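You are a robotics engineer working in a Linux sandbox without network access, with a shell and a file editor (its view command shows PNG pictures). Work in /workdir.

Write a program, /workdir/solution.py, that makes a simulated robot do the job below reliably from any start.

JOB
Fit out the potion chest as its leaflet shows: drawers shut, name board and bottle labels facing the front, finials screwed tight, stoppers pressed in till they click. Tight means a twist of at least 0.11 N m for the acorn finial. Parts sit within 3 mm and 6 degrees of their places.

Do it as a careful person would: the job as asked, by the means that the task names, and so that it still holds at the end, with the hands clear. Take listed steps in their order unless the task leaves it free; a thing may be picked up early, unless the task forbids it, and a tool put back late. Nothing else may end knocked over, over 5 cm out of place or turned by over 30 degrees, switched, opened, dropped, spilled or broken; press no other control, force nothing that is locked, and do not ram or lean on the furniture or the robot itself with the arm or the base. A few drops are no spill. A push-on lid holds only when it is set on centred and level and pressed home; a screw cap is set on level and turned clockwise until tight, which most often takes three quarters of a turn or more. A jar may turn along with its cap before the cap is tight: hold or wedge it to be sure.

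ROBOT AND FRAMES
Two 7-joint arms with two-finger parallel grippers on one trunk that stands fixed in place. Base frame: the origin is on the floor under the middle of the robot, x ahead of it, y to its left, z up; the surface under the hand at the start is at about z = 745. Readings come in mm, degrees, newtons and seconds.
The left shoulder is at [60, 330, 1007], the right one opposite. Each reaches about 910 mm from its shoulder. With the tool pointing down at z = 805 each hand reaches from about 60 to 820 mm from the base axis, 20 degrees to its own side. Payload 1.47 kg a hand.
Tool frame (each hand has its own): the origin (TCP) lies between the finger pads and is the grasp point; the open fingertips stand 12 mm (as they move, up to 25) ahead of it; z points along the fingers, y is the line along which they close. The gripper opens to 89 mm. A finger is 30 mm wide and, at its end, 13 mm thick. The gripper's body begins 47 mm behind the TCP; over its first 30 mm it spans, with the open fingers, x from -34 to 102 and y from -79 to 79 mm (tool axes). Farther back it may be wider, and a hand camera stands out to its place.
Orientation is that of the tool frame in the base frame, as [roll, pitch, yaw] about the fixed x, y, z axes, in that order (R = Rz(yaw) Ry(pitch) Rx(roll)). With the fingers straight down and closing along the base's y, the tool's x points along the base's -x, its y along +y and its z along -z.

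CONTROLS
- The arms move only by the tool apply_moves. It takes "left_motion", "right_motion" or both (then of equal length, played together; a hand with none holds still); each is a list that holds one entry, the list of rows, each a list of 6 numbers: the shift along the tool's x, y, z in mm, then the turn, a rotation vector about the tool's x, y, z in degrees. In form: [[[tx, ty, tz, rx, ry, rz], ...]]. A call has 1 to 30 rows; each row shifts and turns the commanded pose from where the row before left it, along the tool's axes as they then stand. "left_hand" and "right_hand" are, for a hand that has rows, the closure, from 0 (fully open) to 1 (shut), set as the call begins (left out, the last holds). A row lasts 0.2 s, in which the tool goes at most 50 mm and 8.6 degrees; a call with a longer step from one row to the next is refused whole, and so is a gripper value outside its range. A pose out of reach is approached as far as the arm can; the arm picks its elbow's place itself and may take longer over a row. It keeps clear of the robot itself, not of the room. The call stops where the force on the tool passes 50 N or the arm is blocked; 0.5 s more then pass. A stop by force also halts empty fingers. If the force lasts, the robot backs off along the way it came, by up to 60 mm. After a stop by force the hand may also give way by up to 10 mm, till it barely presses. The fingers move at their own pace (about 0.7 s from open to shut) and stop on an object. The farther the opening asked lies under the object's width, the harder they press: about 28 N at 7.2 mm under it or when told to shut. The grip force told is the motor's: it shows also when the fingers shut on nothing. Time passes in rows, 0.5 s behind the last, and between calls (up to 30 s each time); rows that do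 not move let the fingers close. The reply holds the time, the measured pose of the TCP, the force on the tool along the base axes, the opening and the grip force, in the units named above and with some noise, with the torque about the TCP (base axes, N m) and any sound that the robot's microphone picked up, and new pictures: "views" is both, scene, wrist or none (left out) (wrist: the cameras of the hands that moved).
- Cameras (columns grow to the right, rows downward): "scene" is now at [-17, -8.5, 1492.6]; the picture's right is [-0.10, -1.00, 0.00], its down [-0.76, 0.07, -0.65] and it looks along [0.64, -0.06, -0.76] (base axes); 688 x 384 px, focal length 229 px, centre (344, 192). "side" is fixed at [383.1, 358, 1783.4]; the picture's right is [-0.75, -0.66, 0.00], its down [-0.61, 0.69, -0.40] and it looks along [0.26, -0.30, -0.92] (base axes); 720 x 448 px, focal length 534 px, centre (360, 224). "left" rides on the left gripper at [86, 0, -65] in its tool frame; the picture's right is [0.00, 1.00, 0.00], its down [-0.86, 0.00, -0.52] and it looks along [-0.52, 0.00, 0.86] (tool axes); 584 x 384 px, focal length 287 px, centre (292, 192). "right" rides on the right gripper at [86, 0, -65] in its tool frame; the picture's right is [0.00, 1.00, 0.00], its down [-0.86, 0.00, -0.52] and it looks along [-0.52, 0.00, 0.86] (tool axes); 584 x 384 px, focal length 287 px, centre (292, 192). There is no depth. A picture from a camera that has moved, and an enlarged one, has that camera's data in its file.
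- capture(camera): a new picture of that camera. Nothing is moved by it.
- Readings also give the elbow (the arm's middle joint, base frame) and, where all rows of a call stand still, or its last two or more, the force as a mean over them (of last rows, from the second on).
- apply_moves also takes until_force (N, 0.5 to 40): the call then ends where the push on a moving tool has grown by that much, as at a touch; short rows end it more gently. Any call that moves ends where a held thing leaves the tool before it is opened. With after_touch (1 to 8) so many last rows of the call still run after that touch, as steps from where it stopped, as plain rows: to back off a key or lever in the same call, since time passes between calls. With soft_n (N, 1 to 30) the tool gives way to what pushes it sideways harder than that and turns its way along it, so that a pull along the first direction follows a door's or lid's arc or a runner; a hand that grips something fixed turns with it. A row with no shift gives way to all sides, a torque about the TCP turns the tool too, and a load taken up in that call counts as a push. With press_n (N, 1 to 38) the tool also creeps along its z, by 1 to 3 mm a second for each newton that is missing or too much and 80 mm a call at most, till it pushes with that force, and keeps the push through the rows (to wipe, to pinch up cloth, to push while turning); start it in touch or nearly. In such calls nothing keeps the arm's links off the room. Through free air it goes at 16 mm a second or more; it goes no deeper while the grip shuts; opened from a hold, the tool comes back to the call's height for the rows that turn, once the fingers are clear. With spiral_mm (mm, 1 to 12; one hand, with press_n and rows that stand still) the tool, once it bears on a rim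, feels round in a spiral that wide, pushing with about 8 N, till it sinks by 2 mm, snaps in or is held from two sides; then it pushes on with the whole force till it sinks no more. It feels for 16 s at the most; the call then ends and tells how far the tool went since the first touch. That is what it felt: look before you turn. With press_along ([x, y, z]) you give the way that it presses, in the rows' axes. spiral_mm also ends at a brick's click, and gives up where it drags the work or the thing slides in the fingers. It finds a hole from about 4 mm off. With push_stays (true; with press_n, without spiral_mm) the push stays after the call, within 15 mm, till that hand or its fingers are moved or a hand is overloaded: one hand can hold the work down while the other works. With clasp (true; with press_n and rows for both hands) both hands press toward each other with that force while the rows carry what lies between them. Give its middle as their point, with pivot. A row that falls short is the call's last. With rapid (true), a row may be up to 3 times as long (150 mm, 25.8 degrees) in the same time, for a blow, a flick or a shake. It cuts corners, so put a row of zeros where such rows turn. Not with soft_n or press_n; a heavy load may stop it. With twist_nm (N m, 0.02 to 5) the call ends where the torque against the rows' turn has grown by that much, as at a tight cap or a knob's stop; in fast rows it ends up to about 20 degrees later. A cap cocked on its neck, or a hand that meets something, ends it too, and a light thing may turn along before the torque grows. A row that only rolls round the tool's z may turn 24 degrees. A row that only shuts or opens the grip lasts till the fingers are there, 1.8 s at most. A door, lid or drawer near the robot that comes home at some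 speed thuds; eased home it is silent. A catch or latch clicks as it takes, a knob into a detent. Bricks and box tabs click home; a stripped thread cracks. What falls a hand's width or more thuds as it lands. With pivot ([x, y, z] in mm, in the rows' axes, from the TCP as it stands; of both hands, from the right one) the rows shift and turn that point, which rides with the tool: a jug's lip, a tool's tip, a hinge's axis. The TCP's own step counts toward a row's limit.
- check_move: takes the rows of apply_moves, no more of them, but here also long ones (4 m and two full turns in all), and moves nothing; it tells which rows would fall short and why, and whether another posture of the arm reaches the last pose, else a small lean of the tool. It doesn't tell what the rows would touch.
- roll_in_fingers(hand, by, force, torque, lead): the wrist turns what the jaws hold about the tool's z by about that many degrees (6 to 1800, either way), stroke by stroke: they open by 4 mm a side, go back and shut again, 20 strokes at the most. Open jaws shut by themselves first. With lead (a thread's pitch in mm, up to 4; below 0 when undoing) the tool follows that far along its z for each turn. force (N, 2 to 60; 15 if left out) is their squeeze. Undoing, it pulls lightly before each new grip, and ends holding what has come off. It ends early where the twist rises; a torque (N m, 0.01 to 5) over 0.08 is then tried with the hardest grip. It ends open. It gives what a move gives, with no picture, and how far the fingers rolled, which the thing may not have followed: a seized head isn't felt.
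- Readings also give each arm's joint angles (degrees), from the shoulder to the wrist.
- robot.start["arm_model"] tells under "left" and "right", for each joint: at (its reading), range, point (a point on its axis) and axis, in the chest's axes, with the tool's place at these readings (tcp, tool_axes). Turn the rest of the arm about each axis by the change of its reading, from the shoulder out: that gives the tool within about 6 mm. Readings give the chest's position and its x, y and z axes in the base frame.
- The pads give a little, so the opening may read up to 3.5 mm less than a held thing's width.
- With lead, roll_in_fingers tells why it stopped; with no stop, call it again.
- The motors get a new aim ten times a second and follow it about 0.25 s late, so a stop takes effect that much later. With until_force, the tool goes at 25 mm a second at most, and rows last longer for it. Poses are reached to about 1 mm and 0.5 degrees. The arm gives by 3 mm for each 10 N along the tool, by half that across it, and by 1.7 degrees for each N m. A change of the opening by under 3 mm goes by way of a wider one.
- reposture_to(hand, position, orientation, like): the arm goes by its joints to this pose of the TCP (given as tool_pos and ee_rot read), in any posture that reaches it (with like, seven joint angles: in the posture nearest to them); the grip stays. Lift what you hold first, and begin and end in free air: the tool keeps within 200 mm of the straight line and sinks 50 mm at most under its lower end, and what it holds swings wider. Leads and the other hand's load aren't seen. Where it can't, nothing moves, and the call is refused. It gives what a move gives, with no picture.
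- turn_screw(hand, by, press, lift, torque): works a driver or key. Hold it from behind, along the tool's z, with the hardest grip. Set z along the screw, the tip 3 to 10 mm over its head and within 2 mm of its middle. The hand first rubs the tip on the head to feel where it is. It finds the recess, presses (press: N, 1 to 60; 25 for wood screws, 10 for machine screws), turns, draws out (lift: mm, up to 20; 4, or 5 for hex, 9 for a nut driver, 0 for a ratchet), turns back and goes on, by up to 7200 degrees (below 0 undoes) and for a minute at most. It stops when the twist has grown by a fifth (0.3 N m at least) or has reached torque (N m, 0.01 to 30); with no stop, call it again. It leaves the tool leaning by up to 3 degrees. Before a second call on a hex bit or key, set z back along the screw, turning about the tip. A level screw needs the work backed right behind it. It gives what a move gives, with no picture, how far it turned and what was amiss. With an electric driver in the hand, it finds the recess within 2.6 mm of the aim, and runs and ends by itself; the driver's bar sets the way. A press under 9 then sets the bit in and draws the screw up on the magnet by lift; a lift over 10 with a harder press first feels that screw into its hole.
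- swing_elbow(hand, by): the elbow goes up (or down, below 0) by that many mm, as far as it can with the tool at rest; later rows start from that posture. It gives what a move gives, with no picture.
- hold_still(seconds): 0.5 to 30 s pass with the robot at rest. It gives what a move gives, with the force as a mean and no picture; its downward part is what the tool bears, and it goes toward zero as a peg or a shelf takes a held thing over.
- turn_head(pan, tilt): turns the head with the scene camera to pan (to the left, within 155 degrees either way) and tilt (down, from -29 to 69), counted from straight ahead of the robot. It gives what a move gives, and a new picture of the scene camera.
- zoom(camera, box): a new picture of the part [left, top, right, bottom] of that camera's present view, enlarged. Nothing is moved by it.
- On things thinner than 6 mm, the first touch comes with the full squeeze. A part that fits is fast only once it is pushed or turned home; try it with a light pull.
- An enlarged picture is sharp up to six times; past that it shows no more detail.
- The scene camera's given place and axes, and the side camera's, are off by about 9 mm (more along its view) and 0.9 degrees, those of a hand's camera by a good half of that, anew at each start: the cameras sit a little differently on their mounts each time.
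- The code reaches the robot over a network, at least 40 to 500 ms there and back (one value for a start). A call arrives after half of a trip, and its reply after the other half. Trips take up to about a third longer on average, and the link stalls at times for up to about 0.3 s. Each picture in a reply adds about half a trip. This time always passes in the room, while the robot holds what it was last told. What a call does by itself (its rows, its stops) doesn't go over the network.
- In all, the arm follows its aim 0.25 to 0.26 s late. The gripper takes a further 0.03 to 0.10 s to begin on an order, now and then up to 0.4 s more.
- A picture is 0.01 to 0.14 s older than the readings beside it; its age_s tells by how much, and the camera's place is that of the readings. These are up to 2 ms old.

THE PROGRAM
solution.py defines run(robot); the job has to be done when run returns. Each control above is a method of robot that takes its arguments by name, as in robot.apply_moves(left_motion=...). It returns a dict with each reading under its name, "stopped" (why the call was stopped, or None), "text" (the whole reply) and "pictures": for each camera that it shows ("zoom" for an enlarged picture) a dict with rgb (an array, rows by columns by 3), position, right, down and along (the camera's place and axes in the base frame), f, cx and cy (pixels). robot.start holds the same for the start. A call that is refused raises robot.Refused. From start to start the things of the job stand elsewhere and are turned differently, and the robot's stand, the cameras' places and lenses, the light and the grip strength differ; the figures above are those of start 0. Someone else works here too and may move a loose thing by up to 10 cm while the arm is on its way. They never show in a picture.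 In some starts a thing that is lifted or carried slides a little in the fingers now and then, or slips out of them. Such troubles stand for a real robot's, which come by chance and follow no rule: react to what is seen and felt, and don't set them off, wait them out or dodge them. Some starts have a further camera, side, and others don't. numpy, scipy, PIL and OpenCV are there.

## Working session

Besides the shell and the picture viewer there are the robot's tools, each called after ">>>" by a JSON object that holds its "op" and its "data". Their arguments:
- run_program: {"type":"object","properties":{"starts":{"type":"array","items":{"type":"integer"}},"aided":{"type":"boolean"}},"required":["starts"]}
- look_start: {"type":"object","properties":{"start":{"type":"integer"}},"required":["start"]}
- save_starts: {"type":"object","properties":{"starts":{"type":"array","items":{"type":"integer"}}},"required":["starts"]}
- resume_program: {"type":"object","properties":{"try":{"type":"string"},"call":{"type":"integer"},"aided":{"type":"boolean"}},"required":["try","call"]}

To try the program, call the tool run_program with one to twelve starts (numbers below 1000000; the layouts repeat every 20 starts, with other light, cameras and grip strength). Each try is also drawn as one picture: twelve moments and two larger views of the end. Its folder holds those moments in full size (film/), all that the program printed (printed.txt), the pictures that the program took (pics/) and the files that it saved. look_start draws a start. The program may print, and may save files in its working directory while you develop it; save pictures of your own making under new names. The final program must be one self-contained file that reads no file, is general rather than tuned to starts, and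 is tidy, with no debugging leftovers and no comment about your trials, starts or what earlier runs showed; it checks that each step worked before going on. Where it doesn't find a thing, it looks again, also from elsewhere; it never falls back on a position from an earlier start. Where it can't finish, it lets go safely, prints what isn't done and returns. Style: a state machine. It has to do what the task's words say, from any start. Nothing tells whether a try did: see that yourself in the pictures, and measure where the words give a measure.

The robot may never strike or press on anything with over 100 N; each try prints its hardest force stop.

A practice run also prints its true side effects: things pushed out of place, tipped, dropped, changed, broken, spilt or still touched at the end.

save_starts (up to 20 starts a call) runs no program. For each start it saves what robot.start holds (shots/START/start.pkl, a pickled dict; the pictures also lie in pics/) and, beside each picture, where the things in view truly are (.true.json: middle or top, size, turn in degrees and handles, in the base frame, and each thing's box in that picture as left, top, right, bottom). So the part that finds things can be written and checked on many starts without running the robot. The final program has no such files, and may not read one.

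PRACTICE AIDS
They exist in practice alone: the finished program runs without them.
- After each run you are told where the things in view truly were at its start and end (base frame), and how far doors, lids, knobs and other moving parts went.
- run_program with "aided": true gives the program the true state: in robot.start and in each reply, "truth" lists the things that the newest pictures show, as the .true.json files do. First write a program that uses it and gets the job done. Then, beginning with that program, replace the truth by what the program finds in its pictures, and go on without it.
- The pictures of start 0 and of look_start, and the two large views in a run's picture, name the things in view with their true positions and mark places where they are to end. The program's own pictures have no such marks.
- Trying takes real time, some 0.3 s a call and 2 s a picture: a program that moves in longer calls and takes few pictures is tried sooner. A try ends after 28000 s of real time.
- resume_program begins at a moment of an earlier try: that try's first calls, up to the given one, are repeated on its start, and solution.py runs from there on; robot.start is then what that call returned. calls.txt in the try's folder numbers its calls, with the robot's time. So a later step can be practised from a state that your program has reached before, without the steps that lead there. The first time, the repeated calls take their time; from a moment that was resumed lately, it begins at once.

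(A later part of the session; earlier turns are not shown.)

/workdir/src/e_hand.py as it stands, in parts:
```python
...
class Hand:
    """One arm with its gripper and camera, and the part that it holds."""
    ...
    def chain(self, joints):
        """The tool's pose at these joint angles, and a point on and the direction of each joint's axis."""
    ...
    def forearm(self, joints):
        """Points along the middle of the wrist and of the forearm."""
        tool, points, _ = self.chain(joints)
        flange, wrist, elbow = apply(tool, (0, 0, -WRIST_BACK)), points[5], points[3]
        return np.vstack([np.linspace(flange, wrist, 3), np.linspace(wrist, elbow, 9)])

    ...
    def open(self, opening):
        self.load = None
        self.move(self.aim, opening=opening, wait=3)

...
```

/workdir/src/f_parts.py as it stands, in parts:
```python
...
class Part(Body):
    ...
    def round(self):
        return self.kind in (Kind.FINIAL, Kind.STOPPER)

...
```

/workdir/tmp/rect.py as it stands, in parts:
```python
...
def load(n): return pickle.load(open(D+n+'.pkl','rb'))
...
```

```bash
cd /workdir/tmp; cat dev.py devmain.py; echo ------; cat stress2.py; echo -----; cat t42.py; echo ----; cat replay.py; echo ---; cat st.sh tr.sh; ls ../runs | tail -30
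```

```text
# ======== dev wrapper ========
import pickle, time, traceback, sys, copy
np.set_printoptions(precision=2, suppress=True, linewidth=200)
LOG = None
def note(*a):
    global LOG
    LOG = LOG or open('trace.txt', 'w')
    print(*a, file=LOG, flush=True)
class Rec:
    def __init__(s, robot):
        s._r = robot; s.Refused = robot.Refused; s.start = robot.start; s.log = []; s.n = 0; s.t = 0; s.truth = {}
    def __getattr__(s, name):
        f = getattr(s._r, name)
        def call(**kw):
            s.n += 1
            try: r = f(**kw)
            except s.Refused as e:
                s.log.append((name, kw, str(e))); note(s.n, '   REFUSED', name, e); raise
            s.log.append((name, kw, dict(r, pictures={k: dict(p, rgb=None) for k, p in r.get('pictures', {}).items()}))); s.t = r.get('time', s.t)
            k = kw.get('hand') or ('left' if 'left_motion' in kw else 'right')
            if name in ('capture', 'zoom'): note(s.n, 'capture', kw['camera'])
            elif kw.get('views'): note(s.n, 'capture', k, [(t['name'][:12], t['centre'], t['yaw'], t.get('tilt')) for t in r.get('truth', []) if length(np.array(t['centre']) - r[k + '_tool_pos']) < 65 and 'project' not in t['name']] or '', r['stopped'] or '')
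            else:
                extra = [l.replace('the force on the tool changed by as much as was asked','TOUCH')[:70] for l in r['text'].split('\n') if not l.startswith(('left_', 'right_', 'chest ', 'head ', 'time:', 'left joints', 'right joints'))]
                note(s.n, f'{s.t:.0f}s', name[:5], k[0], np.array(r[k + '_tool_pos']), 'F', np.array(r[k + '_wrist_force']), 'w', r[k + '_grip_width'], 'J7', r[k + '_joint angles'][6], kw.get('until_force', ''), extra or '')
            return r
        return call
def instrument():
    fit, run = Scene.fit, Job.run
    def fit2(self, part, where, views, reach, *a, **k):
        score, out = fit(self, part, where, views, reach, *a, **k)
        if len(views) == 1:
            d = inverse(where) @ out
            note('      fit', part.name, f'{score:.2f}', apply(d, part.shape.middle) - part.shape.middle, rotation_of(d), '@', apply(out, part.shape.middle), f'{yaw_of(out):.1f}')
        return score, out
    Scene.fit = fit2
    def sl2(self, sl, *view):
        h0 = self.hand.hold; sl(self, *view); d = self.hand.hold; s = self.part.shape
        T = [t for t in self.hand.reply.get('truth', []) if length(np.array(t['centre']) - self.part.middle) < 15]
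        note('      hold', apply(d, s.middle) - apply(h0, s.middle), rotation_of(d @ inverse(h0)), *([' true-est', (np.array(T[0]['centre']) - self.part.middle) @ self.hand.tool[:3, :3], T[0].get('tilt'), f'{tilt_of(self.part.where):.0f}'] if T else []))
    Job.sight_load = lambda self, *view, f=Job.sight_load: sl2(self, f, *view)
    Job.sight_name_board = lambda self, f=Job.sight_name_board: sl2(self, f)
    sight = Scene.in_sight
    def sight2(self, part, view):
        r = sight(self, part, view)
        if r[1] > 0.6 and r[0] < 0.2: note('      in_sight', part.name, f'{r[0]:.2f} {r[1]:.2f}')
        return r
    Scene.in_sight = sight2
    for st in State:
        if st is State.END: continue
        def wrap_(f, st=st):
            def g(self):
                STATES.append((self.robot.n, st.name, snapshot(self)))
                note(f'== {st.name} call {self.robot.n} {self.part.name if self.part else ""} {self.hand.side} cpu {time.process_time():.0f}')
                try: return f(self)
                except Trouble as e: note('   TROUBLE', e); raise
            return g
        setattr(Job, st.name.lower(), wrap_(getattr(Job, st.name.lower())))
STATES = []
def snapshot(job):
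    allp = [job.scene.chest] + job.scene.parts
    ix = lambda p: None if p is None else allp.index(p)
    pl = job.plan
    return copy.deepcopy(dict(board=job.scene.board.where,
        parts=[{k: v for k, v in vars(p).items() if k not in ('shape', 'grasps', 'spares', 'host', 'kind', 'name', 'seat', 'way', 'entry', 'short', 'period', 'waist')} for p in allp],
        hands=[dict(eye=vars(h.eye), load=ix(h.load), hold=h.hold, origin=h.origin, held_width=h.held_width, aim=h.aim) for h in job.hands],
        hand=job.hands.index(job.hand), part=ix(job.part), surveyed=job.surveyed, onlooker=job.onlooker and job.hands.index(job.onlooker), cal=[job.hands.index(h) for h in job.calibrated],
        plan=pl and dict(vars(pl), hand=job.hands.index(pl.hand), grasp=vars(pl.grasp))))
def restore(job, S):
    allp = [job.scene.chest] + job.scene.parts
    job.scene.board.where = S['board']
    for p, d in zip(allp, S['parts']): vars(p).update(d)
    for h, d in zip(job.hands, S['hands']):
        vars(h.eye).update(d['eye']); h.load = None if d['load'] is None else allp[d['load']]; h.origin = d.get('origin'); h.hold, h.held_width, h.aim = d['hold'], d['held_width'], d['aim']
    job.surveyed = S.get('surveyed', True); job.hand = job.hands[S['hand']]; job.part = None if S['part'] is None else allp[S['part']]; job.calibrated = [job.hands[i] for i in S['cal']]
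    job.onlooker = None if S.get('onlooker') is None else job.hands[S['onlooker']]
    pl = S['plan']; job.plan = pl and Plan(**dict(pl, hand=job.hands[pl['hand']], grasp=Grasp(**pl['grasp'])))
def run(robot):
    rec = Rec(robot); t0 = time.time(); instrument()
    try: dev_main(rec)
    except BaseException: traceback.print_exc(file=sys.stdout)
    pickle.dump((rec.start, rec.log), open('log.pkl', 'wb')); pickle.dump(STATES, open('states.pkl', 'wb'))
    print(f'real {time.time() - t0:.0f} cpu {time.process_time():.0f} sim {rec.t:.0f} calls {rec.n}')
def dev_main(robot):
    Job(robot).run()
------
def dev_main(robot):
    job = Job(robot); P = job.scene.parts
    rng = np.random.default_rng(int(abs(robot.start['pictures']['left']['rgb'].astype(int).sum())) % 100000)
    drops = set(P[10:14]); al = Job.align
    def drop(self):
        h, p = self.hand, self.part
        if p not in drops: return al(self)
        drops.remove(p); a = rng.uniform(0, 6.28); k = rng.uniform(5, 30); goal = h.aim
        to = unit((self.scene.chest.middle - p.middle) * (1, 1, 0)) * rng.choice([0, 0, 30, 60])
        h.move(nudged(h.aim, to - rng.uniform(0, 30) * UP) @ pose(turn=(k * np.cos(a), k * np.sin(a), 0))); h.open(50); p.seen = False; h.move(goal)
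        note('   FORCED DROP', p.name)
        raise Trouble('forced drop of ' + p.name)
    Job.align = drop
    job.run()
-----
from replay import *
for call,stn in ((524,'SEARCH'),(527,'APPROACH')):
    job,st=job_at('039_start153',call-1,stn); v=view_at(job,call); p=job.part; sc=job.scene
    p.seen=False
    for att,y in ((upright,[0]),(lying,range(0,360,15))):
        s,w=sc.seek(p,[v],att,y); print(call,att.__name__,round(s,2),None if w is None else (apply(w,p.shape.middle),w[:3,2]))
    print(sc.update(p,[v]),p.middle,p.fallen)
    t=time.time(); pl=plan_part(sc,job.hands,p); print(time.time()-t, pl and (pl.hand.side,pl.grasp.lean,pl.grasp.rough,pl.seat is None, pl.spot))
----
"replay(run, index or (state,nth)) -> job restored at that state with a robot that replays the log"
from lib import *
exec(compile(open('/workdir/tmp/dev.py').read(),'dev.py','exec'),globals())
LOG=sys.stdout
class Lazy(dict):
    def __getitem__(s,k): return cv2.imread(dict.__getitem__(s,'file'))[...,::-1].copy() if k=='rgb' else dict.__getitem__(s,k)
class Replay:
    Refused=Refused
    def __init__(s,run):
        s.start,s.log=pickle.load(open(glob.glob(f'/workdir/runs/{run}*/log.pkl')[0],'rb'));s.n=0
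        s.dir=glob.glob(f'/workdir/runs/{run}*/')[0];s.files={}
        for side in('left','right','scene','zoom'):
            fs=[f for f in sorted(glob.glob(s.dir+f'pics/*_{side}.png'),key=lambda f:int(os.path.basename(f).split('_')[0])) if '/000_' not in f]
            es=[r['pictures'] for _,_,r in s.log if isinstance(r,dict) and side in r.get('pictures',{})]
            for e,f in zip(es[::-1],fs[::-1]):
                if e[side]['rgb'] is None: e[side]=Lazy(e[side],file=f)
        s.states=pickle.load(open(glob.glob(f'/workdir/runs/{run}*/states.pkl')[0],'rb'))
    def __getattr__(s,name):
        def call(**kw):
            if s.n>=len(s.log) or s.log[s.n][0]!=name: raise SystemExit(f'diverged at {s.n+1}: {name} {str(kw)[:200]}')
            s.n+=1;r=s.log[s.n-1][2]
            if isinstance(r,str): raise Refused(r)
            return r
        return call
def job_at(run,call,name=None):
    R=Replay(run);job=Job(R);n,st,S=[x for x in R.states if x[0]<=call and name in(None,x[1])][-1];R.n=n
    last=[r for _,_,r in R.log[:n] if not isinstance(r,str) and 'left_tool_pos' in r]
    for h in job.hands: h.read(last[-1] if last else R.start)
    restore(job,S);return job,State[st]
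def side_of(entry):
    n,kw,r=entry
    if isinstance(r,str): return None
    return kw['camera'] if n=='capture' else ('left' if 'left_motion' in kw else 'right') if kw.get('views') else None
def view_at(job,call):
    R=job.robot;r=R.log[call-1][2];h=[h for h in job.hands if h.side==side_of(R.log[call-1])][0]
    h.read([r for _,_,r in R.log[:call] if not isinstance(r,str) and 'left_tool_pos' in r][-1]);v=h.view(r);v.truth=r.get('truth');return v
---
#!/bin/bash
# st.sh RUN [from call]: states and troubles only
grep -E "^== |TROUBLE|FORCED|REFUSED" /workdir/runs/$1*/trace.txt | awk -v from=${2:-0} '/^== /{if($4<from){skip=1;next}; skip=0; n=$5; for(i=6;i<=NF-3;i++) n=n" "$i; if($2=="CHOOSE"||$2=="RECOVER")next; if(n!=last&&$2=="APPROACH"){printf "\n[%s] ",n; last=n}; printf "%s%s ",substr($2,1,3),($2=="APPROACH"?$4 substr($(NF-2),1,1):""); next} !skip{$1=$1; printf "<%s> ",$0}'; echo
#!/bin/bash
# tr.sh RUN from to : trace between call numbers
awk -v a=$2 -v b=${3:-99999} '/^[0-9]/{n=$1} /^==/{n=$4} n>=a && n<=b' /workdir/runs/$1*/trace.txt | sed 's/  */ /g; s/stopped in row \([0-9]*\) ([a-z]* hand): /r\1 /; s/; the commanded.*//' | cut -c1-170
037_start129
038_start131
038_start133
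038_start136
038_start143
038_start144
038_start145
038_start148
038_start149
039_start150
039_start151
039_start152
039_start153
039_start154
039_start155
039_start158
039_start159
039_start160
039_start162
039_start166
039_start167
040_start153
041_start156
041_start157
041_start161
041_start163
041_start164
041_start165
041_start168
041_start169
```

```bash
cd /workdir/tmp; cat > t50.py <<'EOF'
from replay import *
import collections
rows=[]
for d in sorted(glob.glob('/workdir/runs/03[89]_*')+glob.glob('/workdir/runs/041_*')):
    try: start,log=pickle.load(open(d+'/log.pkl','rb')); states=pickle.load(open(d+'/states.pkl','rb'))
    except Exception as e: print(d,e); continue
    ns=[s[0] for s in states]
    for i,(n,kw,r) in enumerate(log):
        if isinstance(r,str) or 'left_tool_pos' not in r: continue
        side=kw.get('hand') or ('left' if 'left_motion' in kw else 'right' if 'right_motion' in kw else None)
        if side is None: continue
        st=states[np.searchsorted(ns,i+1)-1][1]
        rows.append((os.path.basename(d),i+1,st,side,r[side+'_joint angles'],r[side+'_tool_pos'],r[side+'_elbow'],r['stopped'] or '', r['text']))
J=np.array([r[4] for r in rows])
print(len(rows), 'J4 pct',np.percentile(J[:,3],[50,90,99,99.9,100]),'J2',np.percentile(J[:,1],[0,0.1,1,10,50]))
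c=collections.defaultdict(list)
for r in rows:
    if r[4][3]>146: c[(r[0],r[2])].append(r)
for k,v in c.items():
    w=max(v,key=lambda r:r[4][3]); print(k,len(v),w[1],w[3],np.round(w[4]),np.round(w[5]))
print()
for r in rows:
    ls=[l for l in r[8].split('\n') if 'forearm' in l or 'upper arm' in l or 'itself' in l]
    if ls: print(r[:4],np.round(r[4]),np.round(r[5]),np.round(r[6]),ls[0][:150])
print(start['arm_model']['right']['range'])
EOF
python t50.py
```

```text
17510 J4 pct [122.8 155.3 170.1 178.  181.1] J2 [-69.5  -59.9  -53.79 -31.4    4.6 ]
('038_start131', 'SURVEY') 1 23 right [ 29.   6.   2. 146.  -0.  28. -90.] [ 391. -130.  778.]
('038_start131', 'CALIBRATE') 4 26 right [  45.  -27.    0.  164.  -35.   29. -109.] [ 326. -105.  884.]
('038_start131', 'ALIGN') 21 578 right [ 22.   8.  -2. 170.   8. -68.   0.] [ 485. -215.  939.]
('038_start131', 'INSERT') 24 583 right [ 22.  14.  -2. 168.   7. -73.   2.] [ 485. -215.  918.]
('038_start131', 'SHUT') 21 163 right [  2. -12.   2. 169.  -5.   8.   8.] [ 390. -305.  800.]
('038_start131', 'CHECK') 9 591 right [ 22. -14.  -1. 171.  12. -47.  -5.] [ 486. -214. 1009.]
('038_start131', 'APPROACH') 25 619 right [ -0. -49.   1. 172.   1.  57. -27.] [ 279. -328.  873.]
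('038_start131', 'GRASP') 51 623 right [ -0. -32.   1. 178.   0.  33. -27.] [ 280. -329.  794.]
('038_start131', 'LIFT') 25 539 right [ 38. -45. -52. 176. -78.  15.  34.] [ 375. -257.  877.]
('038_start131', 'SEARCH') 6 563 right [  14.  -48.   -2.  165.   -2.   62. -153.] [ 288. -281.  906.]
('038_start131', 'SET_DOWN') 8 303 right [ 13.  -1.   1. 150.   0.  30. 103.] [ 415. -245.  797.]
('038_start131', 'RECOVER') 1 543 right [ 64. -32. -51. 152. -31.  54.  11.] [ 375. -258.  877.]
('038_start131', 'UNLOAD') 3 560 right [ 11.   0.   1. 150. -13.  46. -20.] [ 357. -296.  785.]
('038_start131', 'PRESS') 3 589 right [ 22.   4.  -2. 170.   8. -65.   0.] [ 486. -214.  949.]
('038_start133', 'CALIBRATE') 4 26 right [  38.  -18.    1.  156.  -37.   27. -109.] [ 378. -104.  884.]
('038_start133', 'ALIGN') 11 152 right [  5.  -3.  -2. 157.  -1.  11.   2.] [ 450. -312.  807.]
('038_start133', 'INSERT') 6 154 right [  5.  -3.  -2. 157.  -1.  11.   2.] [ 453. -311.  808.]
('038_start133', 'SHUT') 14 161 right [  5.  -2.  -2. 159.  -2.   9.   4.] [ 446. -310.  801.]
('038_start133', 'CHECK') 2 166 right [  5.  -9.  -2. 148.  -2.  26.   3.] [ 487. -308.  880.]
('038_start133', 'LIFT') 23 483 right [ 38. -28. -41. 169.  43.   9. -80.] [ 412. -304.  852.]
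('038_start133', 'SEARCH') 5 488 right [  23.  -58.   -0.  158.  -10.   68. -140.] [ 310. -266.  999.]
('038_start133', 'APPROACH') 14 581 right [ -2. -31.  -0. 162.  -0.  49.   3.] [ 338. -338.  873.]
('038_start133', 'GRASP') 29 585 right [ -2. -16.   0. 167.   0.  29.   3.] [ 338. -338.  795.]
('038_start133', 'SET_DOWN') 1 359 right [ 44. -20.   1. 156.  30.  17. 137.] [359. -31. 922.]
('038_start133', 'RECOVER') 1 486 right [  5. -15.  -1. 149.  -0.  46. -31.] [ 412. -305.  877.]
('038_start136', 'CALIBRATE') 4 44 left [  42.  -28.    2.  164.  -34.   29. -110.] [336. 117. 885.]
('038_start136', 'APPROACH') 11 61 left [ 41. -32.   2. 167. -16.  35.  56.] [299. 139. 867.]
('038_start136', 'GRASP') 38 64 left [ 28. -14.  10. 170. -30.  14.  68.] [300. 140. 790.]
('038_start136', 'LIFT') 18 607 right [ 58. -29. -42. 173.  33.   1. -73.] [ 383. -196.  851.]
('038_start136', 'ALIGN') 10 169 right [ 14.  -9.   3. 163. -17.  12.  33.] [ 402. -222.  808.]
('038_start136', 'INSERT') 16 173 right [ 14.  -8.   3. 163. -17.  12.  32.] [ 403. -222.  808.]
('038_start136', 'SHUT') 7 185 right [ 10.  -8.   7. 164. -19.  10.  35.] [ 397. -221.  801.]
('038_start136', 'CHECK') 3 663 right [  22.  -15.    2.  161. -162.   47.  -10.] [ 493. -182.  945.]
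('038_start136', 'RECOVER') 1 610 right [ 21. -15.   2. 149.   0.  47. -33.] [ 383. -196.  877.]
('038_start136', 'SEARCH') 5 636 right [  20.  -43.   -1.  163.   -0.   60. -154.] [ 295. -247.  906.]
('038_start136', 'PRESS') 3 661 right [  23.   -5.    2.  162. -163.   58.   -6.] [ 494. -183.  900.]
('038_start143', 'CALIBRATE') 2 25 right [  33.  -22.    1.  160.  -37.   27. -109.] [ 385. -148.  884.]
('038_start143', 'ALIGN') 23 692 right [ -2.  -4.   5. 162. -10. -49.   4.] [ 542. -259. 1000.]
('038_start143', 'INSERT') 21 698 right [  5.  22.   0. 159.  -6. -71.  -0.] [ 542. -260.  903.]
('038_start143', 'SHUT') 16 171 right [ -2.  -2.  -1. 158.   6.  10. -11.] [ 448. -351.  802.]
('038_start143', 'GRASP') 31 664 right [  2. -17.   1. 168.  -0.  29.   5.] [ 335. -318.  795.]
('038_start143', 'SET_DOWN') 3 104 right [ 14.   1.  -3. 147.   0.  32. -19.] [ 435. -256.  805.]
('038_start143', 'APPROACH') 11 659 right [  2. -32.  -0. 162.   0.  49.   2.] [ 337. -318.  873.]
('038_start143', 'LIFT') 13 233 right [ 79. -16. -47. 171.  17. -15. -81.] [ 388. -127.  845.]
('038_start143', 'CHECK') 4 703 right [  4.  -6.  -0. 162. -10. -47.   4.] [ 542. -260. 1006.]
('038_start143', 'SEARCH') 4 676 right [  19.  -57.   -1.  158.  -11.   67. -140.] [ 318. -282.  999.]
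('038_start143', 'PRESS') 3 701 right [  4.  10.   0. 162.  -8. -61.   1.] [ 542. -260.  946.]
('038_start144', 'CALIBRATE') 4 45 left [  42.  -15.    1.  153.  -37.   26. -109.] [373.  71. 885.]
('038_start144', 'SHUT') 14 164 right [  5.  -3.   3. 160. -12.   9.  19.] [ 435. -270.  800.]
('038_start144', 'ALIGN') 38 153 right [  3.  -4.   3. 161. -16.   5.  22.] [ 438. -270.  807.]
('038_start144', 'INSERT') 50 155 right [  2.  -4.   4. 161. -19.   5.  25.] [ 441. -272.  807.]
('038_start144', 'CHECK') 3 728 right [  24.   -2.   -3.  159. -159.   69.   -8.] [ 537. -228.  937.]
('038_start144', 'APPROACH') 11 591 right [ 19. -30.   1. 162.   1.  49. -12.] [ 326. -237.  872.]
('038_start144', 'GRASP') 27 597 right [ 19. -15.   1. 166.   1.  29. -12.] [ 326. -236.  794.]
('038_start144', 'LIFT') 10 599 right [ 18. -31.   1. 162.   1.  49. -12.] [ 325. -236.  873.]
('038_start144', 'SEARCH') 2 608 right [  37.  -51.    0.  156.   -9.   63. -143.] [ 304. -184.  999.]
('038_start144', 'RECOVER') 4 638 right [  27.   -4.    1.  157. -140.   68.  -17.] [ 536. -226.  963.]
('038_start144', 'PRESS') 5 727 right [  24.   -2.   -3.  159. -159.   69.   -8.] [ 536. -228.  937.]
('038_start145', 'CALIBRATE') 4 44 left [  41.  -18.    1.  156.  -36.   27. -109.] [369.  91. 886.]
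('038_start145', 'ALIGN') 17 588 right [ 21. -29.  -1. 162.  -7.  39.  30.] [ 363. -229.  882.]
('038_start145', 'INSERT') 37 167 right [ 12.  -2.  -1. 157. -11.  11.  19.] [ 446. -249.  806.]
('038_start145', 'SHUT') 9 179 right [  8.  -2.   3. 158. -12.  10.  21.] [ 440. -251.  800.]
('038_start145', 'CHECK') 3 624 right [  22.   -6.    2.  152. -164.   47.  -10.] [ 536. -156.  946.]
('038_start145', 'APPROACH') 9 578 right [ 19. -26.   1. 164.  -7.  34.  30.] [ 364. -229.  861.]
('038_start145', 'GRASP') 26 662 right [ 10. -17.   1. 168.   1.  29.  12.] [ 330. -277.  794.]
('038_start145', 'LIFT') 11 569 right [ -8.  -9.  29. 167.  -6. -14.   2.] [ 443. -184.  852.]
('038_start145', 'SEARCH') 2 574 right [  35.  -43.   -2.  151.  -11.   59. -143.] [ 341. -181. 1000.]
('038_start145', 'PRESS') 3 621 right [  22.    3.    2.  153. -165.   57.   -7.] [ 536. -157.  901.]
('038_start148', 'CALIBRATE') 4 44 left [  36.  -38.    1.  170.  -32.   34. -110.] [331. 179. 884.]
('038_start148', 'APPROACH') 9 578 right [  58.  -40.   -1.  168.  -20.   47. -102.] [ 242. -124.  881.]
('038_start148', 'GRASP') 18 118 left [ 32. -12.  11. 168. -32.  15.  73.] [294. 120. 790.]
('038_start148', 'LIFT') 5 121 left [ 44. -29.   2. 165. -17.  35.  60.] [295. 120. 869.]
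('038_start148', 'ALIGN') 6 166 right [ 25.  -4.   4. 156. -26.  16.  54.] [ 394. -145.  806.]
('038_start148', 'INSERT') 4 168 right [ 26.  -3.   3. 156. -24.  17.  52.] [ 397. -145.  808.]
('038_start148', 'SHUT') 6 175 right [ 22.  -3.   6. 157. -29.  14.  57.] [ 390. -144.  800.]
('038_start148', 'CHECK') 1 180 right [ 23. -11.   6. 149. -13.  30.  40.] [ 429. -146.  879.]
('038_start148', 'SEARCH') 51 576 right [  58.  -40.   -1.  168.  -20.   47. -102.] [ 241. -124.  881.]
('038_start148', 'UNLOAD') 4 572 right [ 33.   0.  -0. 153.  -0.  26.  19.] [ 356. -140.  781.]
('038_start149', 'CALIBRATE') 4 44 left [  42.  -16.    1.  154.  -37.   26. -109.] [370.  77. 884.]
('038_start149', 'APPROACH') 11 587 right [  8. -32.  -0. 163.  -0.  50.   6.] [ 332. -293.  872.]
('038_start149', 'GRASP') 27 592 right [  8. -17.   0. 168.  -0.  29.   6.] [ 333. -292.  794.]
('038_start149', 'LIFT') 14 595 right [  8. -32.   0. 163.   0.  50.   5.] [ 332. -292.  873.]
('038_start149', 'SHUT') 12 169 right [  5.  -2.   3. 158. -11.   9.  18.] [ 440. -265.  801.]
('038_start149', 'ALIGN') 10 149 right [  9.  -3.   0. 157.  -8.  11.  15.] [ 446. -266.  807.]
('038_start149', 'INSERT') 16 157 right [  9.  -3.  -0. 157.  -8.  11.  14.] [ 448. -267.  808.]
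('038_start149', 'CHECK') 1 174 right [  6. -10.   4. 148.  -3.  27.  10.] [ 479. -264.  880.]
('038_start149', 'SET_DOWN') 4 366 right [  -4.    1.   -1.  147.   78.   49. -138.] [ 462. -229.  845.]
('039_start150', 'APPROACH') 5 129 left [  4. -12.  -1. 154.  -2.  24.   4.] [460. 304. 867.]
('039_start150', 'GRASP') 11 132 left [  4.   2.  -0. 156.  -4.   7.   6.] [461. 304. 790.]
('039_start150', 'LIFT') 4 135 left [  4. -12.  -0. 154.  -2.  24.   4.] [461. 304. 868.]
('039_start151', 'CALIBRATE') 4 26 right [  44.  -27.    0.  164.  -35.   30. -109.] [ 330. -110.  884.]
('039_start151', 'ALIGN') 10 101 right [ 13. -11.   2. 166. -16.  11.  29.] [ 393. -238.  808.]
('039_start151', 'INSERT') 11 103 right [ 12. -11.   3. 165. -17.  11.  31.] [ 396. -237.  808.]
('039_start151', 'SHUT') 14 111 right [  7. -10.   8. 166. -16.  10.  30.] [ 389. -238.  801.]
('039_start151', 'CHECK') 4 116 right [ 10. -18.   5. 156.  -4.  28.  18.] [ 427. -237.  878.]
('039_start151', 'APPROACH') 12 535 right [  0. -49.  -0. 172.  -0.  57. -30.] [ 280. -329.  873.]
('039_start151', 'GRASP') 60 538 right [  1. -32.  -0. 178.  -0.  34. -30.] [ 281. -328.  794.]
('039_start151', 'LIFT') 12 542 right [  1. -48.  -0. 171.  -0.  57. -30.] [ 281. -329.  873.]
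('039_start151', 'SET_DOWN') 12 303 right [ 13.  -7.   1. 149.   0.  38. 102.] [ 414. -238.  835.]
('039_start152', 'CALIBRATE') 2 26 right [  34.   -8.    2.  148.  -37.   26. -110.] [427. -92. 884.]
('039_start152', 'ALIGN') 10 151 right [  5.   3.  -3. 150.  -1.  12.   2.] [ 487. -315.  807.]
('039_start152', 'INSERT') 7 157 right [  5.   3.  -3. 150.  -1.  12.   3.] [ 488. -314.  808.]
('039_start152', 'SHUT') 4 166 right [  5.   4.  -2. 151.  -1.  11.   3.] [ 484. -314.  801.]
('039_start152', 'APPROACH') 8 451 right [  1. -22.   1. 156.   0.  47.   0.] [ 376. -324.  872.]
('039_start152', 'GRASP') 21 454 right [  1.  -8.   1. 160.   0.  28.   1.] [ 376. -322.  793.]
('039_start152', 'LIFT') 8 457 right [  1. -22.   1. 156.   0.  47.   0.] [ 375. -322.  872.]
('039_start153', 'CALIBRATE') 4 25 right [  36.  -17.    3.  156.  -36.   26. -109.] [ 382. -107.  884.]
('039_start153', 'ALIGN') 16 149 right [  0.  -3.   2. 160.  -5.   5.   5.] [ 449. -311.  807.]
('039_start153', 'INSERT') 15 151 right [  2.  -3.   1. 160.  -1.   4.   2.] [ 449. -311.  807.]
('039_start153', 'SHUT') 15 163 right [  2.  -2.   1. 158.  -2.   9.   3.] [ 446. -310.  801.]
('039_start153', 'APPROACH') 14 526 right [ -3. -33.  -1. 163.  -1.  50.  -2.] [ 330. -349.  872.]
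('039_start153', 'GRASP') 28 529 right [ -3. -19.  -2. 169.  -1.  30.  -2.] [ 327. -350.  795.]
('039_start153', 'RECOVER') 2 98 right [ 44.  -8.   5. 150. -21.  29.  64.] [341. -46. 851.]
('039_start153', 'SEARCH') 6 382 right [  28.  -43.   -1.  153.  -10.   58. -143.] [ 353. -212.  992.]
('039_start153', 'CHECK') 2 168 right [  2.  -9.   1. 148.  -1.  26.   2.] [ 485. -309.  878.]
('039_start153', 'LIFT') 10 534 right [ -4. -33.  -1. 163.  -1.  50.  -1.] [ 330. -354.  873.]
('039_start154', 'CALIBRATE') 4 26 right [  43.  -27.    2.  164.  -34.   29. -110.] [ 330. -109.  885.]
('039_start154', 'ALIGN') 10 152 right [ -3. -14.   8. 173. -10.  -1.  15.] [ 392. -296.  807.]
('039_start154', 'INSERT') 15 154 right [ -4. -13.   8. 173. -10.  -1.  14.] [ 394. -297.  806.]
('039_start154', 'SHUT') 14 165 right [  3. -12.   3. 169.  -7.   8.  12.] [ 390. -297.  800.]
('039_start154', 'CHECK') 4 170 right [  5. -21.   1. 158.  -2.  27.   7.] [ 430. -297.  879.]
('039_start154', 'APPROACH') 15 476 right [  1. -48.   0. 171.   0.  57. -29.] [ 281. -326.  873.]
('039_start154', 'GRASP') 26 482 right [  2. -32.   0. 178.   1.  33. -26.] [ 282. -320.  795.]
('039_start154', 'LIFT') 9 484 right [  2. -49.   0. 171.   0.  57. -26.] [ 281. -321.  874.]
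('039_start154', 'RECOVER') 1 485 right [  2. -49.   0. 171.   0.  57. -26.] [ 281. -321.  874.]
('039_start154', 'SEARCH') 2 486 right [  2. -49.   0. 171.   0.  57. -26.] [ 281. -321.  874.]
('039_start155', 'APPROACH') 8 494 right [  7. -21.   0. 154.  -0.  46.   1.] [ 381. -291.  873.]
('039_start155', 'GRASP') 20 499 right [  6.  -7.   1. 159.  -0.  28.   2.] [ 381. -290.  794.]
('039_start155', 'LIFT') 8 502 right [  6. -21.   0. 154.   1.  46.   1.] [ 380. -291.  872.]
('039_start155', 'ALIGN') 2 178 right [  8.   6.  -0. 147.  -9.  14.  18.] [ 497. -267.  806.]
('039_start155', 'SHUT') 1 188 right [  7.   6.   1. 148. -12.  12.  21.] [ 493. -265.  802.]
('039_start158', 'CALIBRATE') 2 44 left [  27.  -12.    1.  151.  -37.   26. -109.] [442. 156. 885.]
('039_start158', 'APPROACH') 8 144 left [  5. -24.   1. 164.  -2.  26.   8.] [405. 295. 868.]
('039_start158', 'GRASP') 25 150 left [  0.  -6.   5. 166.  -8.   5.  12.] [404. 295. 790.]
('039_start158', 'LIFT') 8 153 left [  5. -24.   1. 164.  -2.  26.   7.] [404. 294. 868.]
('039_start158', 'ALIGN') 1 490 right [ 23. -16.   1. 146.  -0.  50. -10.] [ 387. -185.  893.]
('039_start159', 'CALIBRATE') 4 26 right [  45.  -23.    1.  160.  -36.   28. -109.] [333. -86. 884.]
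('039_start159', 'ALIGN') 20 165 right [  1. -15.   6. 173.  -8.   3.  14.] [ 385. -288.  806.]
('039_start159', 'INSERT') 38 167 right [  1. -15.   6. 172.  -8.   3.  14.] [ 386. -288.  805.]
('039_start159', 'SHUT') 21 182 right [  3. -14.   4. 171.  -5.   8.  11.] [ 381. -288.  800.]
('039_start159', 'CHECK') 7 187 right [  5. -22.   3. 160.  -2.  28.   8.] [ 421. -286.  879.]
('039_start159', 'APPROACH') 12 461 right [  7. -46.   1. 170.   0.  56. -20.] [ 286. -301.  873.]
('039_start159', 'GRASP') 25 464 right [  7. -29.   1. 177.   1.  32. -20.] [ 287. -298.  794.]
('039_start159', 'LIFT') 10 469 right [  7. -46.   1. 170.   1.  56. -20.] [ 286. -298.  873.]
('039_start159', 'RECOVER') 2 160 right [  5. -16.   3. 170.  -7.  11.  13.] [ 379. -288.  806.]
('039_start160', 'APPROACH') 2 56 left [ 32.  -7.  -5. 147. -17.  28.  44.] [444. 151. 868.]
('039_start160', 'GRASP') 5 59 left [ 30.   6.  -6. 149. -28.  14.  54.] [443. 151. 790.]
('039_start160', 'LIFT') 2 63 left [ 31.  -7.  -4. 147. -17.  28.  44.] [444. 150. 868.]
('039_start162', 'SURVEY') 7 25 right [ 29.   0.   1. 154.   0.  26. -90.] [ 365. -157.  778.]
('039_start162', 'CALIBRATE') 4 29 right [  49.  -26.    1.  162.  -34.   29. -109.] [314. -78. 887.]
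('039_start162', 'APPROACH') 18 395 right [  9. -54.   1. 174.   1.  60. -16.] [ 264. -296.  872.]
('039_start162', 'GRASP') 31 398 right [  9. -37.   1. 181.   1.  36. -15.] [ 264. -295.  795.]
('039_start162', 'LIFT') 12 402 right [  9. -53.   1. 173.   1.  60. -16.] [ 264. -295.  873.]
('039_start162', 'ALIGN') 10 166 right [  8. -16.   4. 170. -12.  12.  24.] [ 374. -266.  806.]
('039_start162', 'INSERT') 17 169 right [  8. -16.   3. 170. -11.  12.  23.] [ 376. -267.  807.]
('039_start162', 'SHUT') 14 177 right [  6. -15.   6. 171. -10.   9.  23.] [ 371. -266.  800.]
('039_start162', 'CHECK') 8 182 right [  9. -24.   3. 161.  -5.  29.  17.] [ 410. -268.  880.]
('039_start166', 'CALIBRATE') 2 41 left [  35.  -21.    0.  158.  -36.   28. -109.] [382. 134. 885.]
('039_start166', 'APPROACH') 4 488 right [ 21. -28.   1. 160.   1.  48. -12.] [ 331. -220.  872.]
('039_start166', 'GRASP') 12 493 right [ 20. -13.   2. 164.   1.  29. -11.] [ 331. -220.  795.]
('039_start166', 'LIFT') 4 497 right [ 20. -28.   2. 160.   1.  48. -11.] [ 332. -220.  873.]
('039_start167', 'SURVEY') 7 22 right [  3.   3.   0. 151.   0.  27. -90.] [ 424. -313.  778.]
('039_start167', 'CALIBRATE') 3 31 right [  34.  -18.    3.  156.  -36.   26. -110.] [ 390. -120.  884.]
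('039_start167', 'SHUT') 15 280 right [ -1. -10.   7. 165. -24.  12.  46.] [ 397. -286.  800.]
('039_start167', 'ALIGN') 8 272 right [  3. -11.   3. 164. -20.  14.  42.] [ 402. -289.  807.]
('039_start167', 'INSERT') 7 274 right [  2.  -3.   1. 157. -20.  14.  39.] [ 445. -302.  807.]
('039_start167', 'CHECK') 4 285 right [  4. -19.   3. 156. -10.  30.  32.] [ 434. -298.  880.]
('039_start167', 'APPROACH') 9 566 right [ -4. -35.   1. 164.   1.  50.  26.] [ 325. -344.  873.]
('039_start167', 'GRASP') 19 569 right [ -4. -18.   2. 170.   1.  29.  26.] [ 327. -341.  793.]
('039_start167', 'LIFT') 8 573 right [ -4. -35.   2. 164.   1.  51.  26.] [ 327. -341.  875.]
('041_start156', 'CALIBRATE') 4 44 left [  43.  -27.    0.  164.  -35.   30. -109.] [335. 116. 885.]
('041_start156', 'APPROACH') 12 62 left [ 41. -32.   3. 167. -15.  35.  56.] [299. 139. 868.]
('041_start156', 'GRASP') 5 67 left [ 28. -14.  12. 170. -30.  14.  68.] [300. 140. 790.]
('041_start156', 'LIFT') 2 69 left [ 41. -32.   2. 167. -16.  35.  56.] [300. 138. 868.]
('041_start156', 'ALIGN') 5 116 right [ 22.  -4.   5. 156. -25.  15.  50.] [ 401. -154.  807.]
('041_start156', 'INSERT') 9 119 right [ 22.  -4.   5. 156. -24.  15.  49.] [ 402. -156.  807.]
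('041_start156', 'SHUT') 6 130 right [ 21.  -3.   6. 157. -27.  14.  52.] [ 396. -155.  800.]
('041_start156', 'CHECK') 1 135 right [ 22. -11.   5. 149. -12.  29.  37.] [ 434. -155.  879.]
('041_start156', 'SEARCH') 114 405 right [  35.  -49.    1.  164.  -10.   54. -141.] [ 307. -187.  946.]
('041_start156', 'RECOVER') 1 494 right [-14. -26.  -1. 161.  -1.  45. -22.] [ 344. -405.  859.]
('041_start157', 'CALIBRATE') 5 45 left [  39.  -38.   -0.  170.  -33.   34. -109.] [326. 170. 885.]
('041_start157', 'APPROACH') 2 100 left [ 46. -27.   3. 164. -18.  35.  63.] [290. 107. 868.]
('041_start157', 'GRASP') 10 103 left [ 35. -10.  10. 166. -34.  16.  77.] [290. 107. 790.]
('041_start157', 'LIFT') 2 106 left [ 47. -27.   2. 164. -18.  35.  64.] [291. 108. 868.]
('041_start157', 'ALIGN') 5 150 right [ 24.  -5.   3. 158. -26.  15.  50.] [ 393. -158.  807.]
('041_start157', 'INSERT') 9 153 right [ 24.  -5.   3. 158. -26.  15.  50.] [ 394. -159.  807.]
('041_start157', 'SHUT') 7 162 right [ 23.  -4.   4. 159. -27.  14.  52.] [ 390. -158.  802.]
('041_start157', 'CHECK') 1 167 right [ 24. -12.   3. 150. -12.  29.  37.] [ 428. -157.  880.]
('041_start161', 'SURVEY') 3 23 right [ 25.   4.   2. 150.  -0.  27. -90.] [ 389. -162.  778.]
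('041_start161', 'CALIBRATE') 4 26 right [  41.  -35.    1.  168.  -33.   32. -110.] [ 324. -148.  884.]
('041_start161', 'APPROACH') 36 597 right [ 11. -54.  -0. 175. -11.  55.  70.] [ 283. -318.  874.]
('041_start161', 'ALIGN') 15 135 right [ -1. -15.  -1. 169.   1.  12.  -3.] [ 388. -344.  808.]
('041_start161', 'INSERT') 17 137 right [ -2. -14.  -0. 168.   0.  12.  -2.] [ 390. -344.  808.]
('041_start161', 'SHUT') 21 146 right [ -1. -14.  -2. 170.   1.   9.  -3.] [ 386. -343.  802.]
('041_start161', 'CHECK') 9 151 right [ -1. -22.  -2. 160.   0.  28.  -2.] [ 423. -344.  881.]
('041_start161', 'GRASP') 10 379 right [ 34. -21.  -0. 171.  -0.  30.   7.] [ 276. -187.  794.]
('041_start161', 'LIFT') 7 382 right [ 33. -44.   2. 177.  -1.  36.   8.] [ 275. -187.  849.]
('041_start161', 'RECOVER') 10 598 right [ 11. -54.  -0. 175. -11.  55.  70.] [ 283. -318.  874.]
('041_start161', 'SEARCH') 214 599 right [ 11. -54.  -0. 175. -11.  55.  70.] [ 283. -318.  874.]
('041_start163', 'CALIBRATE') 2 25 right [  34.  -21.    0.  159.  -37.   27. -109.] [ 385. -144.  884.]
('041_start163', 'ALIGN') 28 422 right [ 22.   2.  -5. 160.   8. -52.  -2.] [ 543. -210.  983.]
('041_start163', 'INSERT') 28 435 right [ 18.   2.   0. 160.   8. -53.  -2.] [ 543. -211.  980.]
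('041_start163', 'SHUT') 16 111 right [  3.  -2.   3. 158.  -8.  10.  13.] [ 447. -283.  801.]
('041_start163', 'APPROACH') 42 510 right [  2. -32.   0. 162.   0.  49.   1.] [ 337. -318.  872.]
('041_start163', 'GRASP') 44 513 right [  2. -16.   0. 168.   0.  29.   1.] [ 337. -318.  794.]
('041_start163', 'LIFT') 19 516 right [  2. -32.   0. 162.   0.  49.   1.] [ 338. -318.  872.]
('041_start163', 'CHECK') 2 154 right [ -2.  -9.  -1. 148.   2.  26.  -6.] [ 486. -348.  879.]
('041_start163', 'RECOVER') 9 521 right [  2. -31.   1. 162.   0.  49.   1.] [ 338. -319.  872.]
('041_start163', 'SEARCH') 37 598 right [  18.  -48.   -2.  166.  -12.   51. -140.] [ 339. -275.  931.]
('041_start164', 'CALIBRATE') 4 44 left [  41.  -15.    2.  153.  -37.   26. -109.] [373.  73. 885.]
('041_start164', 'SEARCH') 36 527 right [  38.  -49.   -1.  174.  -14.   43. -137.] [ 286. -190.  881.]
('041_start164', 'APPROACH') 34 60 right [  24.  -53.   -0.  158.   -0.   74. -154.] [ 267. -239.  961.]
('041_start164', 'ALIGN') 15 158 right [  6.  -4.   2. 159. -10.  10.  17.] [ 440. -271.  807.]
('041_start164', 'INSERT') 18 161 right [  6.  -4.   2. 159. -10.  10.  17.] [ 441. -272.  807.]
('041_start164', 'SHUT') 14 173 right [  3.  -3.   5. 159. -10.   9.  18.] [ 436. -270.  800.]
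('041_start164', 'CHECK') 1 178 right [  4. -11.   5. 149.  -3.  26.  11.] [ 474. -269.  879.]
('041_start164', 'GRASP') 39 516 right [ 25.  -2.   1. 157.   0.  26.  18.] [ 363. -188.  780.]
('041_start164', 'LIFT') 4 520 right [ 24. -16.   1. 153.   0.  43.  19.] [ 364. -189.  860.]
('041_start164', 'RECOVER') 19 440 right [ 24.  -2.   1. 157.   1.  26.  18.] [ 363. -189.  781.]
('041_start164', 'UNLOAD') 2 522 right [ 23.   4.  -0. 148.   0.  28.  16.] [ 409. -184.  780.]
('041_start165', 'CALIBRATE') 4 43 left [  41.  -18.    1.  156.  -36.   27. -109.] [368.  90. 885.]
('041_start165', 'ALIGN') 17 139 right [ 10.  -3.   1. 157. -12.  11.  21.] [ 444. -249.  807.]
('041_start165', 'INSERT') 17 143 right [ 10.  -3.   1. 156. -11.  12.  20.] [ 446. -249.  808.]
('041_start165', 'SHUT') 10 152 right [  7.  -2.   4. 158. -13.  10.  21.] [ 438. -249.  801.]
('041_start165', 'CHECK') 1 157 right [  7.  -9.   5. 148.  -4.  27.  14.] [ 477. -247.  879.]
('041_start165', 'APPROACH') 16 561 right [ 10. -32.   1. 163.   0.  49.  13.] [ 330. -278.  873.]
('041_start165', 'GRASP') 28 564 right [ 10. -17.   2. 168.   1.  29.  14.] [ 330. -276.  794.]
('041_start165', 'LIFT') 20 509 right [ 31. -20.  -5. 171.   0.   0.  -2.] [ 386. -164.  855.]
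('041_start165', 'RECOVER') 4 572 right [ 10. -32.   1. 163.   1.  49.  13.] [ 331. -276.  872.]
('041_start165', 'SEARCH') 13 573 right [ 10. -32.   1. 163.   1.  49.  13.] [ 331. -276.  872.]
('041_start168', 'CALIBRATE') 5 44 left [  36.  -39.    1.  170.  -31.   36. -111.] [332. 179. 892.]
('041_start168', 'APPROACH') 17 62 left [ 31. -50.  -0. 176. -11.  42.  38.] [294. 215. 874.]
('041_start168', 'GRASP') 13 65 left [ 25. -29.   2. 181. -22.  15.  47.] [292. 215. 796.]
('041_start168', 'LIFT') 4 69 left [ 33. -50.  -3. 176. -14.  43.  41.] [293. 214. 875.]
('041_start168', 'ALIGN') 5 146 right [ 26.  -5.   3. 157. -24.  17.  51.] [ 393. -146.  813.]
('041_start168', 'INSERT') 4 148 right [ 26.  -5.   2. 156. -21.  18.  49.] [ 395. -146.  814.]
('041_start168', 'SHUT') 6 155 right [ 24.  -4.   5. 157. -26.  16.  53.] [ 391. -146.  807.]
('041_start168', 'CHECK') 1 160 right [ 25. -12.   4. 148. -12.  31.  39.] [ 427. -145.  885.]
('041_start168', 'SEARCH') 102 757 left [  29.  -56.    1.  165.   -9.   59. -141.] [301. 223. 953.]
('041_start168', 'RECOVER') 4 594 right [ 34. -31.   0. 161.   0.  50.   5.] [ 293. -172.  878.]
('041_start169', 'CALIBRATE') 4 44 left [  42.  -16.    1.  154.  -37.   27. -108.] [370.  76. 885.]
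('041_start169', 'ALIGN') 20 138 right [ 10.  -2.  -1. 157. -10.  11.  16.] [ 446. -266.  805.]
('041_start169', 'INSERT') 15 140 right [ 10.  -2.  -1. 156. -10.  12.  16.] [ 449. -265.  807.]
('041_start169', 'SHUT') 12 147 right [  7.  -2.   2. 158. -10.   9.  17.] [ 442. -264.  800.]
('041_start169', 'CHECK') 1 152 right [  7.  -9.   2. 148.  -3.  26.  11.] [ 480. -264.  877.]
('041_start169', 'APPROACH') 16 527 right [  9. -31.   1. 162.   0.  48. -66.] [ 337. -282.  872.]
('041_start169', 'GRASP') 39 532 right [  8. -16.   1. 167.   0.  29. -59.] [ 337. -289.  793.]
('041_start169', 'LIFT') 20 536 right [  7. -30.   0. 162.   0.  48. -58.] [ 339. -291.  870.]
('041_start169', 'RECOVER') 3 643 right [ 18. -29.   2. 160.   1.  48.  19.] [ 330. -232.  872.]
('041_start169', 'SEARCH') 77 644 right [ 18. -29.   2. 160.   1.  48.  19.] [ 330. -232.  872.]
('041_start169', 'UNLOAD') 4 538 right [ 10.  -2.  -1. 153.   0.  29. -68.] [ 404. -279.  790.]

('038_start148', 744, 'SEARCH', 'right') [  65.  -54.    0.  163.  -15.   67. -104.] [ 208. -136.  948.] [ -26. -517. 1222.] the right forearm leant on something, up to 18 N
('038_start148', 787, 'SEARCH', 'right') [  66.  -54.    1.  164.  -15.   66. -104.] [ 199. -131.  945.] [ -24. -521. 1224.] the right forearm leant on something, up to 19 N
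('038_start148', 788, 'SEARCH', 'right') [  66.  -54.    1.  164.  -15.   66. -104.] [ 200. -131.  945.] [ -24. -521. 1224.] the right forearm leant on something, up to 21 N
('038_start148', 789, 'SEARCH', 'right') [  66.  -54.    1.  164.  -15.   66. -104.] [ 200. -131.  945.] [ -24. -521. 1224.] the right forearm leant on something, up to 21 N
('038_start148', 790, 'SEARCH', 'right') [26. 23.  0. 73. -0. 84. 18.] [ 589.  -71. 1046.] [ 206. -257. 1255.] the right forearm leant on something, up to 22 N
('041_start168', 421, 'SEARCH', 'right') [  65.  -54.    1.  162.  -15.   68. -104.] [ 207. -135.  955.] [ -32. -518. 1219.] the right forearm leant on something, up to 14 N
('041_start168', 479, 'SEARCH', 'right') [  60.  -55.    5.  162.  -11.   67. -108.] [ 205. -134.  955.] [ -48. -508. 1220.] the right forearm leant on something, up to 28 N
('041_start168', 534, 'SEARCH', 'right') [  65.  -54.    1.  162.  -15.   68. -104.] [ 206. -135.  955.] [ -25. -518. 1220.] the right forearm leant on something, up to 15 N
('041_start168', 576, 'SEARCH', 'right') [  65.  -54.    0.  162.  -15.   68. -105.] [ 208. -136.  955.] [ -29. -518. 1224.] the right forearm leant on something, up to 20 N
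('041_start168', 597, 'SEARCH', 'right') [ 96. -52.   1. 147. -12.  90. -62.] [  89. -121. 1032.] [  76. -528. 1227.] the right upper arm leant on something, up to 91 N
('041_start168', 631, 'SEARCH', 'right') [  64.  -54.    1.  162.  -15.   68. -105.] [ 209. -136.  956.] [ -30. -516. 1221.] the right forearm leant on something, up to 22 N
('041_start168', 783, 'SEARCH', 'right') [  65.  -54.    1.  162.  -15.   68. -105.] [ 208. -135.  956.] [ -27. -518. 1220.] the right forearm leant on something, up to 16 N
[[-175.0, 175.0], [-116.0, 118.0], [-175.0, 175.0], [-3.0, 181.0], [-175.0, 175.0], [-95.0, 178.0], [-175.0, 175.0]]
```

```bash
cd /workdir/tmp; cat > t51.py <<'EOF'
from replay import *
import collections
rows=[]
for d in sorted(glob.glob('/workdir/runs/03[6-9]_*')+glob.glob('/workdir/runs/041_*')):
    try: start,log=pickle.load(open(d+'/log.pkl','rb')); states=pickle.load(open(d+'/states.pkl','rb'))
    except Exception as e: continue
    class R: pass
    R.start=start
    H={s:Hand(R,s) for s in('left','right')}
    ns=[s[0] for s in states]
    for i,(n,kw,r) in enumerate(log):
        if isinstance(r,str) or 'left_tool_pos' not in r: continue
        side=kw.get('hand') or ('left' if 'left_motion' in kw else 'right' if 'right_motion' in kw else None)
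        if side is None: continue
        st=states[np.searchsorted(ns,i+1)-1][1]
        J=np.array(r[side+'_joint angles']); f=H[side].forearm(J)
        w=H[side].chain(J)[1][5]
        rows.append((os.path.basename(d),i+1,st,side,J,w,np.hypot(*w[:2]),'leant' in r['text'],np.hypot(f[:,0],f[:,1]).min()))
print(len(rows),np.percentile([r[6] for r in rows],[0,0.1,0.5,1,5]))
seen=set()
for r in sorted(rows,key=lambda r:r[6]):
    k=(r[0],r[2],tuple(np.round(r[5]/30)))
    if k in seen: continue
    seen.add(k); print(r[0],r[1],r[2],r[3],np.round(r[4]),np.round(r[5]),round(r[6]),round(r[8]),r[7])
    if len(seen)>26: break
print(collections.Counter((r[0],r[2]) for r in rows if r[7]))
EOF
python t51.py
```

```text
23027 [115.79 129.59 216.45 225.02 279.06]
041_start168 712 SEARCH left [ 77. -11.   3. 132. -17.  57. -90.] [ 116.    5. 1189.] 116 116 False
041_start161 567 SEARCH right [ 73. -10.   5. 132. -17.  56. -90.] [ 129.   -4. 1183.] 129 127 False
041_start168 749 SEARCH right [ 78. -25.   2. 145. -16.  60. -86.] [ 105.  -74. 1190.] 129 109 False
037_start121 688 SEARCH right [ 75.  -9.   3. 132. -17.  56. -90.] [ 130.   -2. 1184.] 130 128 False
038_start136 306 SEARCH right [ 67. -10.   4. 124. -16.  64. -93.] [ 172.   -6. 1237.] 172 164 False
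038_start136 308 APPROACH right [ 67. -10.   4. 124. -16.  64. -93.] [ 172.   -6. 1237.] 172 164 False
041_start168 597 SEARCH right [ 96. -52.   1. 147. -12.  90. -62.] [  40. -182. 1278.] 186 111 True
036_start104 104 SEARCH left [  64.  -23.    2.  147.  -16.   50. -112.] [ 164.   91. 1172.] 188 182 False
036_start104 105 APPROACH left [  64.  -23.    2.  147.  -16.   50. -112.] [ 164.   91. 1172.] 188 182 False
041_start161 878 SEARCH right [ 75. -48.   1. 155. -14.  81. -54.] [  99. -167. 1213.] 194 148 False
041_start168 596 SEARCH right [ 69. -45.   2. 154.  -6.  74. -33.] [ 118. -159. 1215.] 198 167 False
038_start145 301 SEARCH right [  62.  -22.    1.  136.  -14.   58. -116.] [ 190.  -80. 1229.] 206 206 False
041_start161 387 SEARCH right [ 68. -48.   2. 154.  -6.  77. -32.] [ 116. -170. 1224.] 206 172 False
038_start145 303 APPROACH right [  62.  -22.    1.  136.  -14.   58. -116.] [ 190.  -79. 1229.] 206 206 False
036_start105 242 SEARCH right [  61.  -23.    1.  137.  -14.   59. -116.] [ 189.  -83. 1230.] 206 206 False
036_start105 244 APPROACH right [  61.  -23.    1.  137.  -14.   59. -116.] [ 189.  -83. 1230.] 206 206 False
036_start108 248 SEARCH left [  64.  -22.   -1.  136.  -15.   59. -116.] [ 191.   79. 1230.] 206 206 False
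036_start108 250 APPROACH left [  64.  -22.   -1.  136.  -15.   59. -116.] [ 191.   79. 1230.] 206 206 False
038_start133 343 SEARCH left [  61.  -27.    1.  135.  -14.   65. -117.] [ 184.   98. 1260.] 209 208 False
039_start153 100 SEARCH right [  63.  -30.   -1.  152.  -17.   52. -110.] [ 166. -127. 1171.] 209 195 False
039_start153 102 APPROACH right [  63.  -30.   -1.  152.  -17.   52. -110.] [ 166. -127. 1171.] 209 195 False
041_start161 882 SEARCH right [ 76. -53.   0. 154. -11.  77. -99.] [  95. -187. 1234.] 209 157 False
038_start148 646 SEARCH right [ 58.  14.  21. 101. -22.  63. -99.] [ 174.  118. 1213.] 211 150 False
041_start165 375 SEARCH right [  70.  -48.   -0.  151.  -15.   72. -109.] [ 120. -174. 1241.] 211 174 False
038_start131 437 SEARCH left [  62.  -38.    1.  142.  -14.   70. -114.] [ 156.  143. 1261.] 212 199 False
039_start162 117 APPROACH right [ 57. -10.   4. 148. -21.  37.  78.] [ 197.  -78. 1102.] 212 209 False
037_start128 234 SEARCH left [  65.  -43.   -0.  150.  -15.   67. -110.] [ 139.  160. 1233.] 212 186 False
Counter({('041_start168', 'SEARCH'): 7, ('038_start148', 'SEARCH'): 5})
```

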